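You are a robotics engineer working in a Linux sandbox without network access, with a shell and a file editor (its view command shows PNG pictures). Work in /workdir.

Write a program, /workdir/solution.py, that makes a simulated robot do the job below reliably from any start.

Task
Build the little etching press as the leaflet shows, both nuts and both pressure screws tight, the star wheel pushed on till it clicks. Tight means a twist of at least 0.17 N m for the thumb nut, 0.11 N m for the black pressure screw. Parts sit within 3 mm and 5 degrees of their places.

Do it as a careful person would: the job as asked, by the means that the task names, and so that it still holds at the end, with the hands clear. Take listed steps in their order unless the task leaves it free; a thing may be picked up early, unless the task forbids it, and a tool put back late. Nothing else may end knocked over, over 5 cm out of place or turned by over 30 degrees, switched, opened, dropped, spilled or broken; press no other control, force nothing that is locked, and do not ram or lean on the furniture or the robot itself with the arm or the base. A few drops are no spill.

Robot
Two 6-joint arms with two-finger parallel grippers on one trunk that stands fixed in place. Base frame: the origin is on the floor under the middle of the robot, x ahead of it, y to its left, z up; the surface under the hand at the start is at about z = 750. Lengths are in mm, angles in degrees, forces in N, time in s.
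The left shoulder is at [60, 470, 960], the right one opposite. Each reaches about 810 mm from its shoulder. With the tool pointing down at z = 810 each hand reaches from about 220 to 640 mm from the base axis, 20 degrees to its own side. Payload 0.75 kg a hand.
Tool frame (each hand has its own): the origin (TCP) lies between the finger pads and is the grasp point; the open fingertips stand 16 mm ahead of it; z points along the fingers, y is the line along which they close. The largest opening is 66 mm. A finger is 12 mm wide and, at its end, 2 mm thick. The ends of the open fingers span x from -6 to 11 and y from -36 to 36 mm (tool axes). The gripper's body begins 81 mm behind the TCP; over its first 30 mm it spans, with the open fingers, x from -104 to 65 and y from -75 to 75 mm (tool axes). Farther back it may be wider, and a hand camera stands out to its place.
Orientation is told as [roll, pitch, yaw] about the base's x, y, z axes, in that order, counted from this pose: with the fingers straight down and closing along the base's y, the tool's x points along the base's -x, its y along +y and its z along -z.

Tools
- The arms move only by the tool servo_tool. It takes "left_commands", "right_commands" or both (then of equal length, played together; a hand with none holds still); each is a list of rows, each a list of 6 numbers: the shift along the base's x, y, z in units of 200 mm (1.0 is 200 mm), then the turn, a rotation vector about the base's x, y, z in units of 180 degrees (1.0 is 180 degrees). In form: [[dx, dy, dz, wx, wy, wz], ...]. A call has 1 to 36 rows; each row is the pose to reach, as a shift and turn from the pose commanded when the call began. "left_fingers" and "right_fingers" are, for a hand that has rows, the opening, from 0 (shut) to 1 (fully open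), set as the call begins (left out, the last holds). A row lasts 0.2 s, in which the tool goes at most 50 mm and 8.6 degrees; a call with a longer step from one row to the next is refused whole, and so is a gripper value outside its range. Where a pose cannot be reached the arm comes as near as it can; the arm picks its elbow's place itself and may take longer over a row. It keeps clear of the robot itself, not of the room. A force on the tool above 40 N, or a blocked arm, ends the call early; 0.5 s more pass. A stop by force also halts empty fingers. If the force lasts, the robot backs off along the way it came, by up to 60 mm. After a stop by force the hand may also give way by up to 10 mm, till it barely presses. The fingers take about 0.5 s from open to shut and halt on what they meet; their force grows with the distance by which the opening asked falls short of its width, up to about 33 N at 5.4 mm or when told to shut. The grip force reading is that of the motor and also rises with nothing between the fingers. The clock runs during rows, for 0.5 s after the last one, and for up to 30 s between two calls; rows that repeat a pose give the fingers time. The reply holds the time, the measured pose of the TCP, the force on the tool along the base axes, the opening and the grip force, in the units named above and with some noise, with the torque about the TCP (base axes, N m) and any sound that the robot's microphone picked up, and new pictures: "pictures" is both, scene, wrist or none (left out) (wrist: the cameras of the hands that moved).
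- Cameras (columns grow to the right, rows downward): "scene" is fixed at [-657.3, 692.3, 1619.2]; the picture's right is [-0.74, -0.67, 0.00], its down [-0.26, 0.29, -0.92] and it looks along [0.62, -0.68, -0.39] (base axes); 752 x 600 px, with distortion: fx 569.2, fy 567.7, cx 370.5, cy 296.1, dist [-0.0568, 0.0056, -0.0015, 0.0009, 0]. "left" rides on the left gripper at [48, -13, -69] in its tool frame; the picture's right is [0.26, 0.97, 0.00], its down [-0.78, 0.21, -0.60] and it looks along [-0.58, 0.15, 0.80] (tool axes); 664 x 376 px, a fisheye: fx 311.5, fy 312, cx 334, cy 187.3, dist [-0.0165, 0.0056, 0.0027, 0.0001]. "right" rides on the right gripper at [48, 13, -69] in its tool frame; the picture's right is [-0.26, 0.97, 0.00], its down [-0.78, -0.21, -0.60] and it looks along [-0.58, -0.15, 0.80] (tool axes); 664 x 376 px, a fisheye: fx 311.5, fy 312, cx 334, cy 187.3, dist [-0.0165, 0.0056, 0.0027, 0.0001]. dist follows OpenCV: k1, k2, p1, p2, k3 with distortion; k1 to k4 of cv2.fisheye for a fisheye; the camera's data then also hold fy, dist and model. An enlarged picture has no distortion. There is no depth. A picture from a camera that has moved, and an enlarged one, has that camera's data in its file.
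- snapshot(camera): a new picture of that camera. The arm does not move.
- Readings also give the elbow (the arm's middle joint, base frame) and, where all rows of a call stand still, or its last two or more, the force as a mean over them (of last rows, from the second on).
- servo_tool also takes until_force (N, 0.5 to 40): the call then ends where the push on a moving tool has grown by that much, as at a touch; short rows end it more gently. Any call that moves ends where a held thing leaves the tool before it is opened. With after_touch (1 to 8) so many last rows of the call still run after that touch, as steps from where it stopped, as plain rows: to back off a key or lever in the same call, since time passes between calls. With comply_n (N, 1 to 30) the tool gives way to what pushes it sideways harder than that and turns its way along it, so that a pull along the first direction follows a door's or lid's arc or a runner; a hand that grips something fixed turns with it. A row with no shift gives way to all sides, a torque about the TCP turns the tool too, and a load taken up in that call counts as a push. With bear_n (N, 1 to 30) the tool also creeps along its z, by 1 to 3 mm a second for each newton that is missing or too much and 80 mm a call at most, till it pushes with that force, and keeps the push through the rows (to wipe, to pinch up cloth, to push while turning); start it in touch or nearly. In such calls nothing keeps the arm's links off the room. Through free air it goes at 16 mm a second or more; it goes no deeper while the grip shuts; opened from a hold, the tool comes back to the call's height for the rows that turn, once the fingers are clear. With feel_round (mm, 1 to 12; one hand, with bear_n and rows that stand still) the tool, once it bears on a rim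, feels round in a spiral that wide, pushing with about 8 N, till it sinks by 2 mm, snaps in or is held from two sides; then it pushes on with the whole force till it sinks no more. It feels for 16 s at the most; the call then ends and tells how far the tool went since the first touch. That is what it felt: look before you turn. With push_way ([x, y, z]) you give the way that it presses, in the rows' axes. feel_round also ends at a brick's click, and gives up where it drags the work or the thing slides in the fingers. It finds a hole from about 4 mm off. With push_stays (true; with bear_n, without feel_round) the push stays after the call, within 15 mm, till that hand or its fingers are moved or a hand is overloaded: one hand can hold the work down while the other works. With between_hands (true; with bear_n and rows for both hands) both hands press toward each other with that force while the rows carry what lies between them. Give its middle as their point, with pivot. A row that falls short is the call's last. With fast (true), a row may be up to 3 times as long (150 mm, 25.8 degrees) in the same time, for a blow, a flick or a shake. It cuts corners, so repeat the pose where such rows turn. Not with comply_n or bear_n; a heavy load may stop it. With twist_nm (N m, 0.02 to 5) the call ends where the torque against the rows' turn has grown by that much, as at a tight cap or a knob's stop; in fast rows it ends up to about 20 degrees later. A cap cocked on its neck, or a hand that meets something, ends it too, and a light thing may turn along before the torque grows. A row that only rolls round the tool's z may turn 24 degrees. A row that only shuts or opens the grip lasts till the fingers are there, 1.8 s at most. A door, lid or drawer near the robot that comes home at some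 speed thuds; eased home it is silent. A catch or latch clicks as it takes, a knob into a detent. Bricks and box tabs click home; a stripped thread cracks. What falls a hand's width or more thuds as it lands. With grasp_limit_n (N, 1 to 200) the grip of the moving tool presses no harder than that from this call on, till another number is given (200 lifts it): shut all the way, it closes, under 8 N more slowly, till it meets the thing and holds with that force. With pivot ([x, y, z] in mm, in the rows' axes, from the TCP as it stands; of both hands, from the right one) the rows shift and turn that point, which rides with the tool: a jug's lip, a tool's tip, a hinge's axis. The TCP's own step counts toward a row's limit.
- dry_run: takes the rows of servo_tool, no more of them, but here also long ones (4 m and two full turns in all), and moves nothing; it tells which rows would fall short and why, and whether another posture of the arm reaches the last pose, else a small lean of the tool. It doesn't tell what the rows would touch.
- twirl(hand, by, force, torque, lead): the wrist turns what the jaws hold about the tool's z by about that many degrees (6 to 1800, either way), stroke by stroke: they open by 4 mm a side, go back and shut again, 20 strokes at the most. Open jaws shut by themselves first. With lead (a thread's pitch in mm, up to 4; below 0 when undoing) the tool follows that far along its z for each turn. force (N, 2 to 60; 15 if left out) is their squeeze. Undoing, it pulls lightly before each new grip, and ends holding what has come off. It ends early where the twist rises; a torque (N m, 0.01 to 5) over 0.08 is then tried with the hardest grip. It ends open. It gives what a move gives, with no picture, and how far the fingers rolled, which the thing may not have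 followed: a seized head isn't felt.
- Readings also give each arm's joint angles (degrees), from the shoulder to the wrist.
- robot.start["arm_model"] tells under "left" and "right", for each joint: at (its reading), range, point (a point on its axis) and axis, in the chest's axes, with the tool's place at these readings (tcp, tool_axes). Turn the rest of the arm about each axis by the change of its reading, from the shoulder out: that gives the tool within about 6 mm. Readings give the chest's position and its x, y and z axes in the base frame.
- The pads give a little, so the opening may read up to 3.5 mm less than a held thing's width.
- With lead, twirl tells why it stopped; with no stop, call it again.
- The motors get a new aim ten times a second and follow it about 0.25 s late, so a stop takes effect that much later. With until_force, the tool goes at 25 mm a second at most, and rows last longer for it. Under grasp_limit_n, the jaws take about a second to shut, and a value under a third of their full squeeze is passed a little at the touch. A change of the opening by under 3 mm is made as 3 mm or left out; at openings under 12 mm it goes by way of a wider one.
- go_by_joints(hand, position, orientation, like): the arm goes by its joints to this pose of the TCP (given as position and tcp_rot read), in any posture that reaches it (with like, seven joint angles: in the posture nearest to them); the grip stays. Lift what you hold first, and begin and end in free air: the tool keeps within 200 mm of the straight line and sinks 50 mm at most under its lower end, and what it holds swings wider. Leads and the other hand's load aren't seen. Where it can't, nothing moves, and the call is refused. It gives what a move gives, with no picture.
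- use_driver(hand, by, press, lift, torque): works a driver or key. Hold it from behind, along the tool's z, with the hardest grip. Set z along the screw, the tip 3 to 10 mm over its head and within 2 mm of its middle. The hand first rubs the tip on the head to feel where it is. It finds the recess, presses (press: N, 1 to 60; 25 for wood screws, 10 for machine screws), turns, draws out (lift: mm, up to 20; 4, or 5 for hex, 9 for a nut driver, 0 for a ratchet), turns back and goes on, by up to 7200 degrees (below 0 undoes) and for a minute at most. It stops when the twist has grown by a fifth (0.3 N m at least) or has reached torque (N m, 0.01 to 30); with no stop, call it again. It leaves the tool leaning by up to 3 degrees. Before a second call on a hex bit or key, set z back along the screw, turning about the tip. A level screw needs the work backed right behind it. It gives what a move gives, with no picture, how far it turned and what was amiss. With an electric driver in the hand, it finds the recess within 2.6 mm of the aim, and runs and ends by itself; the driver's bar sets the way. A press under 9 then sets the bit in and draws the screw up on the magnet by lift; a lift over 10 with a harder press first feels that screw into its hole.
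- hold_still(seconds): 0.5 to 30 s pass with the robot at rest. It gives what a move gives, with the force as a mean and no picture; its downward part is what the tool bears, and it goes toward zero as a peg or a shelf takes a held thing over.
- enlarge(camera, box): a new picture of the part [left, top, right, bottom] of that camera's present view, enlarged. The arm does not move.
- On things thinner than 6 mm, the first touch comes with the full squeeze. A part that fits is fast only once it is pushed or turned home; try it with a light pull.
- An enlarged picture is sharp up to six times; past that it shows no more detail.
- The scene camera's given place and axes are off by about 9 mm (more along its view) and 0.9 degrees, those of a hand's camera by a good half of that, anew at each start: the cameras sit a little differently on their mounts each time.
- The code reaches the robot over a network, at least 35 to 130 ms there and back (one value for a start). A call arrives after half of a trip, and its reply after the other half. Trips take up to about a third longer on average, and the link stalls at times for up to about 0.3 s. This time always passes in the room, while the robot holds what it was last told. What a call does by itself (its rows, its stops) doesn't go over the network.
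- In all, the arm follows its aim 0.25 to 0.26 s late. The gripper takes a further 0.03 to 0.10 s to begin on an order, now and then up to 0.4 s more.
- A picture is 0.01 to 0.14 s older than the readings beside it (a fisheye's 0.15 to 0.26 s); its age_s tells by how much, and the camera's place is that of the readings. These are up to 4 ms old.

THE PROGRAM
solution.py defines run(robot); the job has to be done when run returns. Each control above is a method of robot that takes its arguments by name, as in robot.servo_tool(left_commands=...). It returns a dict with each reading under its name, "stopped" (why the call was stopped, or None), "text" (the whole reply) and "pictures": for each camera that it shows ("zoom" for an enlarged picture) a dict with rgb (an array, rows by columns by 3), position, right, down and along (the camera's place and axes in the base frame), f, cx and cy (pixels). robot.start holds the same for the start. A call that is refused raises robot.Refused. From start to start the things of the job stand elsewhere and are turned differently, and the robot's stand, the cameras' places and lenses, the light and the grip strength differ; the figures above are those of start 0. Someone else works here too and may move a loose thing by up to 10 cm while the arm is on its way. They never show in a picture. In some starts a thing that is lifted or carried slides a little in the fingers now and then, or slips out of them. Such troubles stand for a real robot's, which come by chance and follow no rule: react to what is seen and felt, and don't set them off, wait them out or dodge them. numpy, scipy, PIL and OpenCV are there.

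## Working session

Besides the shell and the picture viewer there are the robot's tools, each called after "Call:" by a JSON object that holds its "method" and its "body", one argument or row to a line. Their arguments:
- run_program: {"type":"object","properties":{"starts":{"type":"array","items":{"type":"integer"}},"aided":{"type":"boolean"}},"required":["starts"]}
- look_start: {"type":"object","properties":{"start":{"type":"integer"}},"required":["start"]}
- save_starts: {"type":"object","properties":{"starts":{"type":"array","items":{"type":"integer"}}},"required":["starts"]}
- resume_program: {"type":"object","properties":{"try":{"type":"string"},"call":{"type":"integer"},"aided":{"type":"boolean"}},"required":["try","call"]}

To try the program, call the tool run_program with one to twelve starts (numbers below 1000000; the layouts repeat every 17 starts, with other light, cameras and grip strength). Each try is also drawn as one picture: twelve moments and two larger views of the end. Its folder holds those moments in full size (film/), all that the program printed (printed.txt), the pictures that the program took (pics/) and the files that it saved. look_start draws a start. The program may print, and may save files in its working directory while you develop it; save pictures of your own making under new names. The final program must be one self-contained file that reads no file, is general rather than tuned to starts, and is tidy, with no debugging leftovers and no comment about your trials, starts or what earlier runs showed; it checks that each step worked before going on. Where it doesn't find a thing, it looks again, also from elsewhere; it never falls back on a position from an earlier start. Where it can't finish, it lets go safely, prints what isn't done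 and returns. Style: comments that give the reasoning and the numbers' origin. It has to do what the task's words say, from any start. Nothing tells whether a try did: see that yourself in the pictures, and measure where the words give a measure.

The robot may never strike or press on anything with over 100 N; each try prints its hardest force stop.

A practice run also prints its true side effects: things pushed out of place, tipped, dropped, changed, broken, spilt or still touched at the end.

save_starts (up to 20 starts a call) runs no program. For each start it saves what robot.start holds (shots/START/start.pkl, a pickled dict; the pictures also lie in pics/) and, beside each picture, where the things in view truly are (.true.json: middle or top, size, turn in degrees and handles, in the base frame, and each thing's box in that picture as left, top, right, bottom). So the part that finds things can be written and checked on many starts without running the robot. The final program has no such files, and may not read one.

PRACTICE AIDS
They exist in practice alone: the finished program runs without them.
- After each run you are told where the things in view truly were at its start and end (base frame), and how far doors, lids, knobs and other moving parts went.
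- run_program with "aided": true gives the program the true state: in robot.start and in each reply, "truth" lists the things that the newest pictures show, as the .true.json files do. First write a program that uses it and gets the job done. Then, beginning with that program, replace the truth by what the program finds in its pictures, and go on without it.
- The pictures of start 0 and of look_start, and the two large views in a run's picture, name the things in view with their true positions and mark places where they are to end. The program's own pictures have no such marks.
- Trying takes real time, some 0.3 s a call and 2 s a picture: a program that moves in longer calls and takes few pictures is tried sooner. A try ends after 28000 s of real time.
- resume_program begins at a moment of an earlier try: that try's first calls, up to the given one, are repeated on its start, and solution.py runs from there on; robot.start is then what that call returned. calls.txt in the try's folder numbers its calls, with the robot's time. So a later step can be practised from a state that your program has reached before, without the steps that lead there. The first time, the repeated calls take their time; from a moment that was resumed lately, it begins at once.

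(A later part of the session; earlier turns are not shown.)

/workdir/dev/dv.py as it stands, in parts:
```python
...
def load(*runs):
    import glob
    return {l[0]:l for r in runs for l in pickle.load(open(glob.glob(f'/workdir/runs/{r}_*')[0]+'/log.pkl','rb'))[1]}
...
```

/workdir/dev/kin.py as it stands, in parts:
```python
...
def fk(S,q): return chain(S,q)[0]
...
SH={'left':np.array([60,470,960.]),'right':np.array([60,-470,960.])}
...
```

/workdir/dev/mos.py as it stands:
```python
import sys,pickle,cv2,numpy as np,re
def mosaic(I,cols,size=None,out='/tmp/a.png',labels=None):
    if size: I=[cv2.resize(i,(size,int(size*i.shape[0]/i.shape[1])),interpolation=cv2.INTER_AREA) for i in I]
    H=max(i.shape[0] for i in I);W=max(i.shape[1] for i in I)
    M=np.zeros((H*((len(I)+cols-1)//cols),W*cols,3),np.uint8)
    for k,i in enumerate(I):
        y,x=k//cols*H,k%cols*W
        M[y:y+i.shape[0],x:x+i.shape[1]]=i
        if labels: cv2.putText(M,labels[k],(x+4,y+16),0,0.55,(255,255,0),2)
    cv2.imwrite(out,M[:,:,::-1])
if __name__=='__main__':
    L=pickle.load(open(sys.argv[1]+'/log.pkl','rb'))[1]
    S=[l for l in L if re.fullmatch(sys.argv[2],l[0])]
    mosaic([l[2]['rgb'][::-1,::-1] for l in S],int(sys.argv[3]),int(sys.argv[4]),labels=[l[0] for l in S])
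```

```bash
cd /workdir/dev; python - <<'E'
from dv import *
from kin import *
S=SH['right']
Ls=[pickle.load(open(f'../runs/012_start{s}/log.pkl','rb')) for s in(0,5,7)]
q0=Ls[0][0][1]
for rows in zip(*Ls):
    t=rows[0][0]
    if t=='A': print(t,'%.2f'%(rows[0][1]-q0)[1],*[r[2]-q0 for r in rows[:3]])
    elif t[0]=='B': print(t,*[r[2]-r[1] for r in rows])
    else: print(t,*[fk(S,r[2])[:3,3]-fk(S,r[1])[:3,3] for r in rows],rows[0][2]-rows[0][1])
E
```

```text
gbj [-1.6 -0.5 -3.9] [ -2.   -0.2 -14.8] [-1.8 -0.9 -3.9] [ 0.22  0.32 -0.   -0.76  0.21 -0.37]
A 1.44 [0.68 1.79 1.48 0.6  1.1  1.25] [0.37 1.83 1.47 1.07 1.14 0.6 ] [0.34 1.81 1.47 0.78 1.45 1.02]
A 1.56 [0.66 1.95 1.75 0.78 1.11 1.34] [0.45 2.   1.65 1.19 1.16 0.68] [0.48 1.92 1.75 1.   1.2  1.06]
A 1.68 [0.69 2.02 1.96 1.25 1.15 1.35] [0.48 2.19 1.64 1.27 1.5  0.74] [0.52 2.19 1.92 1.26 1.45 1.14]
A 1.80 [0.65 2.34 2.01 1.32 1.5  1.28] [0.51 2.17 1.97 1.29 1.48 1.19] [0.71 2.21 1.97 1.19 1.41 1.32]
A 1.92 [0.71 2.25 2.25 1.55 1.35 1.35] [0.56 2.26 2.04 1.35 1.72 1.29] [0.68 2.28 2.17 1.43 1.64 1.27]
A 2.04 [0.87 2.36 2.2  1.32 1.55 1.78] [0.67 2.3  2.45 1.51 1.56 1.32] [0.77 2.32 2.34 1.44 1.64 1.24]
A 2.16 [0.86 2.4  2.42 1.66 1.55 1.85] [0.7  2.53 2.55 1.71 1.87 1.4 ] [0.77 2.72 2.32 1.37 2.06 1.62]
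A 2.28 [0.98 2.71 2.43 1.47 1.95 1.86] [0.85 2.62 2.56 1.64 1.78 1.44] [0.97 2.69 2.36 1.47 1.88 1.64]
A 2.40 [0.98 2.73 2.69 1.78 1.73 1.94] [0.9  2.79 2.67 1.69 2.03 1.67] [0.97 2.7  2.79 1.81 1.79 1.71]
A 2.52 [0.97 2.98 2.83 1.88 2.   1.95] [0.95 2.9  2.7  1.72 2.49 1.99] [0.93 2.86 2.85 1.88 2.29 1.97]
A 2.28 [0.95 3.02 2.82 1.82 1.74 1.87] [0.96 2.94 2.69 1.71 2.37 1.99] [0.94 2.89 2.83 1.72 2.16 2.  ]
A 2.16 [0.96 3.04 2.78 1.67 1.73 1.91] [0.96 2.93 2.72 1.58 1.82 1.96] [0.96 2.89 2.82 1.79 1.94 1.96]
A 2.04 [0.96 3.04 2.78 1.63 1.53 1.93] [0.98 2.92 2.73 1.73 1.59 1.7 ] [0.96 2.86 2.83 1.31 1.75 1.95]
A 1.92 [0.98 3.04 2.57 1.57 1.59 1.74] [0.98 2.92 2.7  1.58 1.59 1.73] [0.94 2.92 2.73 1.5  1.7  1.74]
A 1.80 [0.96 3.09 2.46 1.55 1.7  1.68] [0.98 2.95 2.67 1.27 1.44 1.76] [1.   2.86 2.7  1.13 1.49 1.9 ]
A 1.68 [1.03 3.09 2.42 1.15 1.32 1.76] [1.   2.87 2.66 1.41 1.44 1.47] [0.96 2.87 2.47 1.13 1.23 1.7 ]
A 1.56 [0.97 3.   2.29 1.11 1.32 1.67] [0.97 2.9  2.55 1.21 1.5  1.36] [0.98 2.86 2.26 1.11 1.28 1.67]
A 1.44 [1.01 2.93 2.19 1.1  1.33 1.62] [0.97 2.89 2.08 0.83 1.25 1.57] [0.94 2.86 2.27 1.15 1.15 1.35]
A 1.32 [0.89 3.01 1.85 0.62 1.37 1.44] [0.94 2.9  2.06 1.02 1.15 1.26] [0.94 2.83 2.21 1.07 1.14 1.28]
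A 1.20 [0.88 2.81 1.84 0.64 0.97 1.43] [0.86 2.89 1.87 0.63 1.26 1.29] [0.82 2.85 1.86 0.98 1.36 1.05]
A 1.08 [0.89 2.77 1.84 0.62 1.   1.46] [0.82 2.84 1.79 0.86 0.98 1.24] [0.82 2.77 1.93 0.89 1.05 1.03]
A 0.96 [0.66 2.8  1.71 0.61 1.01 0.98] [0.74 2.65 1.83 0.84 0.9  1.  ] [0.64 2.76 1.51 0.61 1.15 1.  ]
A 0.84 [0.62 2.52 1.66 0.35 0.92 0.93] [0.64 2.62 1.65 0.68 0.99 0.87] [0.58 2.57 1.57 0.47 1.   0.93]
A 0.72 [0.57 2.41 1.37 0.3  0.75 0.94] [0.58 2.6  1.29 0.43 1.05 0.83] [0.56 2.39 1.49 0.43 0.63 0.55]
A 0.60 [0.46 2.42 1.09 0.31 1.11 0.81] [0.6  2.28 1.38 0.31 0.63 0.84] [0.55 2.34 1.29 0.42 0.77 0.59]
A 0.48 [0.5  2.1  1.09 0.2  0.4  0.8 ] [0.42 2.25 1.22 0.16 0.7  0.54] [0.55 2.1  1.3  0.21 0.46 0.65]
A 0.36 [0.48 2.07 1.08 0.18 0.5  0.57] [0.35 1.95 1.17 0.11 0.36 0.42] [0.35 2.12 0.81 0.09 0.75 0.62]
A 0.24 [0.35 2.01 0.91 0.02 0.59 0.33] [ 0.39  1.91  0.98 -0.04  0.33  0.49] [0.28 2.17 0.69 0.03 0.76 0.47]
A 0.12 [ 0.36  1.79  0.9  -0.2   0.23  0.33] [ 0.36  1.89  0.9  -0.12  0.3   0.31] [ 0.23  1.93  0.73 -0.07  0.41  0.16]
B0 [-0.03  0.89  0.61 -0.41  0.2   0.16] [ 0.1   1.02  0.26 -0.3   0.14  0.06] [ 0.08  1.03  0.14 -0.24  0.18 -0.02]
B0 [-0.09  0.99  0.12 -0.14 -0.04  0.04] [-0.01  1.06  0.45 -0.23  0.2  -0.12] [-0.11  1.36  0.17 -0.41  0.47 -0.09]
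B0 [-0.04  1.26  0.63 -0.19  0.09 -0.2 ] [ 0.08  1.06  0.41 -0.2  -0.01  0.03] [-0.09  0.94  0.57 -0.13  0.25 -0.17]
B0 [-0.08  1.14  0.11 -0.2   0.06  0.04] [-0.04  0.9   0.55 -0.3   0.15  0.12] [-0.02  0.91  0.5  -0.25 -0.03 -0.04]
B0 [-0.02  1.29 -0.16 -0.32  0.13  0.26] [ 0.06  1.03  0.45 -0.11  0.21  0.03] [-0.06  1.2   0.28 -0.31  0.41 -0.13]
B0 [-0.08  1.22  0.33 -0.33  0.37  0.04] [-0.06  0.9   0.4  -0.26  0.28  0.06] [ 0.03  0.98  0.47 -0.25 -0.13 -0.04]
B1 [-0.17  1.17  0.25 -0.33  0.26 -0.09] [ 0.1   0.75  0.33 -0.31  0.11  0.21] [-0.11  1.16  0.52 -0.11 -0.01 -0.13]
B1 [-0.    0.82  0.41 -0.39  0.01 -0.09] [ 0.    0.82  0.33 -0.43  0.01  0.07] [ 0.13  0.91  0.54  0.09 -0.09 -0.36]
B1 [ 0.06  1.29  0.36 -0.36 -0.04  0.14] [-0.14  0.98  0.71 -0.23 -0.08 -0.12] [-0.13  0.95  0.72 -0.24 -0.01 -0.18]
B1 [-0.05  1.07  0.38 -0.34  0.14 -0.12] [-0.07  0.77  0.72 -0.37 -0.13 -0.04] [-0.01  0.92  0.54 -0.23  0.04 -0.07]
B1 [-0.3   1.24  0.05 -0.17  0.29 -0.24] [-0.3   0.99  0.39 -0.21 -0.2   0.07] [-0.03  0.95  0.37 -0.42  0.15 -0.06]
B1 [ 0.16  1.33  0.2  -0.31  0.16  0.35] [-0.    1.14  0.29 -0.31 -0.11  0.01] [-0.21  1.05  0.24 -0.36  0.06  0.02]
B2 [-0.1   1.13  0.29 -0.31  0.07  0.06] [ 0.01  1.06  0.44 -0.27 -0.    0.01] [-0.07  1.01  0.44 -0.39  0.25 -0.05]
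B2 [ 0.02  1.07  0.49 -0.18 -0.05  0.08] [-0.03  1.08  0.61 -0.22  0.05 -0.09] [-0.09  1.06  0.53 -0.3  -0.1   0.05]
B2 [-0.07  0.89  0.28 -0.17  0.27 -0.12] [-0.02  0.93  0.64 -0.08  0.12 -0.17] [-0.02  0.97  0.58 -0.28 -0.18 -0.13]
B2 [-0.01  1.11  0.57 -0.31 -0.07  0.05] [-0.01  1.02  0.48 -0.18 -0.14 -0.1 ] [-0.08  1.21  0.2  -0.06  0.15 -0.18]
B2 [-0.03  1.01  0.38 -0.31  0.05  0.12] [-0.11  1.2   0.46 -0.17 -0.04 -0.01] [-0.1   0.91  0.35 -0.38  0.11 -0.  ]
B2 [-0.01  0.99  0.28 -0.33  0.2   0.13] [ 0.02  0.97  0.57 -0.45  0.04  0.18] [-0.06  0.99  0.36 -0.46 -0.13  0.29]
Cup [ -2.4  -2.6 -20.3] [ -2.9  -3.1 -20.8] [ -3.3  -3.1 -19.6] [-0.13  2.    0.61 -0.15  0.24 -0.5 ]
C0 [ -1.2  -2.2 -15. ] [ -1.4  -2.6 -15.3] [ -1.1  -2.5 -14. ] [-0.11  1.66  0.08 -0.45  0.52  0.12]
C0 [ -1.   -2.  -11.7] [ -0.2  -2.  -10.7] [ -0.6  -2.3 -11. ] [-0.09  1.29  0.03 -0.47  0.47  0.27]
C0 [ 0.3 -1.8 -7. ] [ 0.2 -2.  -7.1] [-0.7 -2.2 -8.3] [-0.11  0.91 -0.29 -0.62  0.52  0.52]
C0 [-0.3 -1.7 -4.8] [-0.1 -1.9 -4.8] [-0.  -2.  -4.7] [-0.09  0.59 -0.18 -0.51  0.51  0.33]
C0 [-1.  -2.  -3.3] [ 0.6 -1.7 -4.6] [-0.6 -2.  -5. ] [-0.06  0.3  -0.05 -0.61  0.52  0.5 ]
C0 [-0.6 -1.7 -4. ] [ 0.2 -1.9 -4.9] [-0.3 -1.8 -4.2] [-0.09  0.44 -0.08 -0.46  0.44  0.17]
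C0 [-0.2 -1.9 -3.7] [ 0.1 -1.8 -5.1] [-0.4 -1.9 -3.8] [-0.11  0.49 -0.27 -0.63  0.61  0.41]
C0 [-1.1 -2.2 -3.7] [ 0.6 -1.5 -4.7] [-0.1 -2.  -4.7] [-0.09  0.34 -0.03 -0.61  0.53  0.38]
C0 [-0.8 -1.9 -3.6] [-0.4 -1.6 -5. ] [-0.1 -1.9 -4.9] [-0.12  0.43 -0.15 -0.51  0.6   0.23]
Cup [ -2.9  -2.4 -19.6] [ -3.7  -3.4 -19.6] [ -3.6  -2.9 -19.3] [-0.08  1.89  0.63 -0.19  0.28 -0.39]
C1 [ -0.7  -2.1 -12.4] [ -2.2  -3.  -14. ] [ -1.5  -2.5 -13.1] [-0.06  1.31  0.1  -0.57  0.3   0.29]
C1 [-0.3 -2.  -9.2] [-0.9 -2.  -8. ] [-0.4 -2.  -8.3] [-0.06  0.94  0.07 -0.58  0.18  0.51]
C1 [-0.3 -2.2 -7.3] [ 0.  -1.7 -5.1] [-1.2 -2.3 -7.1] [-0.11  0.69  0.15 -0.46  0.13  0.33]
C1 [ 0.  -1.7 -4.4] [-0.4 -1.6 -4. ] [ 0.  -1.8 -4.3] [-0.09  0.46 -0.02 -0.44  0.22  0.36]
C1 [ 0.4 -1.5 -3.9] [-0.4 -1.7 -3.9] [-0.5 -1.4 -4.7] [-0.06  0.42 -0.07 -0.51  0.11  0.56]
C1 [-0.8 -2.3 -3.9] [ 0.3 -1.3 -4.3] [-0.  -1.6 -4.2] [-0.09  0.21  0.25 -0.46  0.09  0.37]
C1 [-0.2 -1.9 -4.3] [-0.8 -1.9 -4.1] [ 0.  -1.4 -4.5] [-0.08  0.37  0.09 -0.46  0.08  0.39]
C1 [ 0.4 -1.7 -4.4] [-0.1 -1.3 -3.7] [-1.2 -2.1 -4.9] [-0.09  0.49 -0.08 -0.49  0.12  0.42]
C1 [-0.2 -1.9 -4.6] [-0.1 -1.2 -4. ] [-0.9 -1.9 -4.2] [-0.1   0.46  0.01 -0.45  0.17  0.36]
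Cup [ -3.5  -3.1 -19.5] [ -3.2  -2.8 -19.8] [ -2.8  -2.6 -20.2] [-0.06  1.56  1.1  -0.2  -0.15 -0.27]
C2 [ -1.8  -2.4 -13.5] [ -1.8  -2.5 -14.1] [ -0.5  -2.  -13.8] [-0.04  1.21  0.48 -0.45  0.1   0.36]
C2 [-0.8 -2.  -9.4] [-0.1 -1.5 -8.8] [ -0.2  -1.9 -10.5] [-0.07  0.9   0.22 -0.41  0.14  0.27]
C2 [-0.6 -2.  -6.7] [-0.3 -1.4 -5.7] [-0.9 -2.1 -8.3] [-0.05  0.59  0.17 -0.51  0.12  0.35]
C2 [-1.  -1.9 -4.8] [-0.4 -1.3 -4.1] [-1.3 -2.1 -5.9] [-0.06  0.35  0.23 -0.37  0.15  0.2 ]
C2 [-0.6 -2.1 -3.8] [-0.9 -1.8 -4.7] [-0.8 -1.6 -5.6] [-0.09  0.26  0.15 -0.46  0.18  0.48]
C2 [-0.2 -1.6 -3.7] [-0.3 -1.5 -4.8] [-0.7 -1.8 -4.1] [-0.04  0.34  0.01 -0.51  0.15  0.5 ]
C2 [ 0.3 -1.7 -4.1] [-1.  -1.8 -4.6] [-0.6 -1.8 -4.4] [-0.09  0.44 -0.07 -0.5   0.15  0.44]
C2 [ 0.  -1.6 -4.9] [-1.2 -1.5 -4.5] [-0.5 -1.8 -4.7] [-0.06  0.48  0.05 -0.44  0.01  0.36]
C2 [-0.6 -1.8 -4.8] [-0.5 -1.3 -3.8] [-0.5 -1.6 -4.3] [-0.07  0.42  0.11 -0.42  0.1   0.35]
hold [-1.  -1.9 -5.5] [-0.7 -1.6 -4.9] [-0.7 -1.6 -4.9] [-0.06  0.44  0.24 -0.35  0.03  0.31]
hold [-1.1 -2.  -6.1] [-1.  -1.6 -5.5] [-1.  -1.7 -5.7] [-0.06  0.53  0.19 -0.44  0.11  0.36]
hold [-1.2 -2.1 -6.4] [-1.7 -1.9 -6.1] [-1.2 -1.7 -6.2] [-0.06  0.53  0.25 -0.41  0.07  0.3 ]
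```

```bash
cd /workdir/dev
python - <<'E'
from dv import *
I=[];lab=[]
for s in(0,1,2,4,5,8,9,10,11,12,13,16):
    st=pickle.load(open(f'../shots/{s}/start.pkl','rb'))
    h='left' if s%3 else 'right'
    I.append(st['pictures'][h]['rgb'][::-1,::-1]);lab.append(f'{s}{h}')
mosaic(I,3,560,labels=lab)
E
```

```text
(no output)
```

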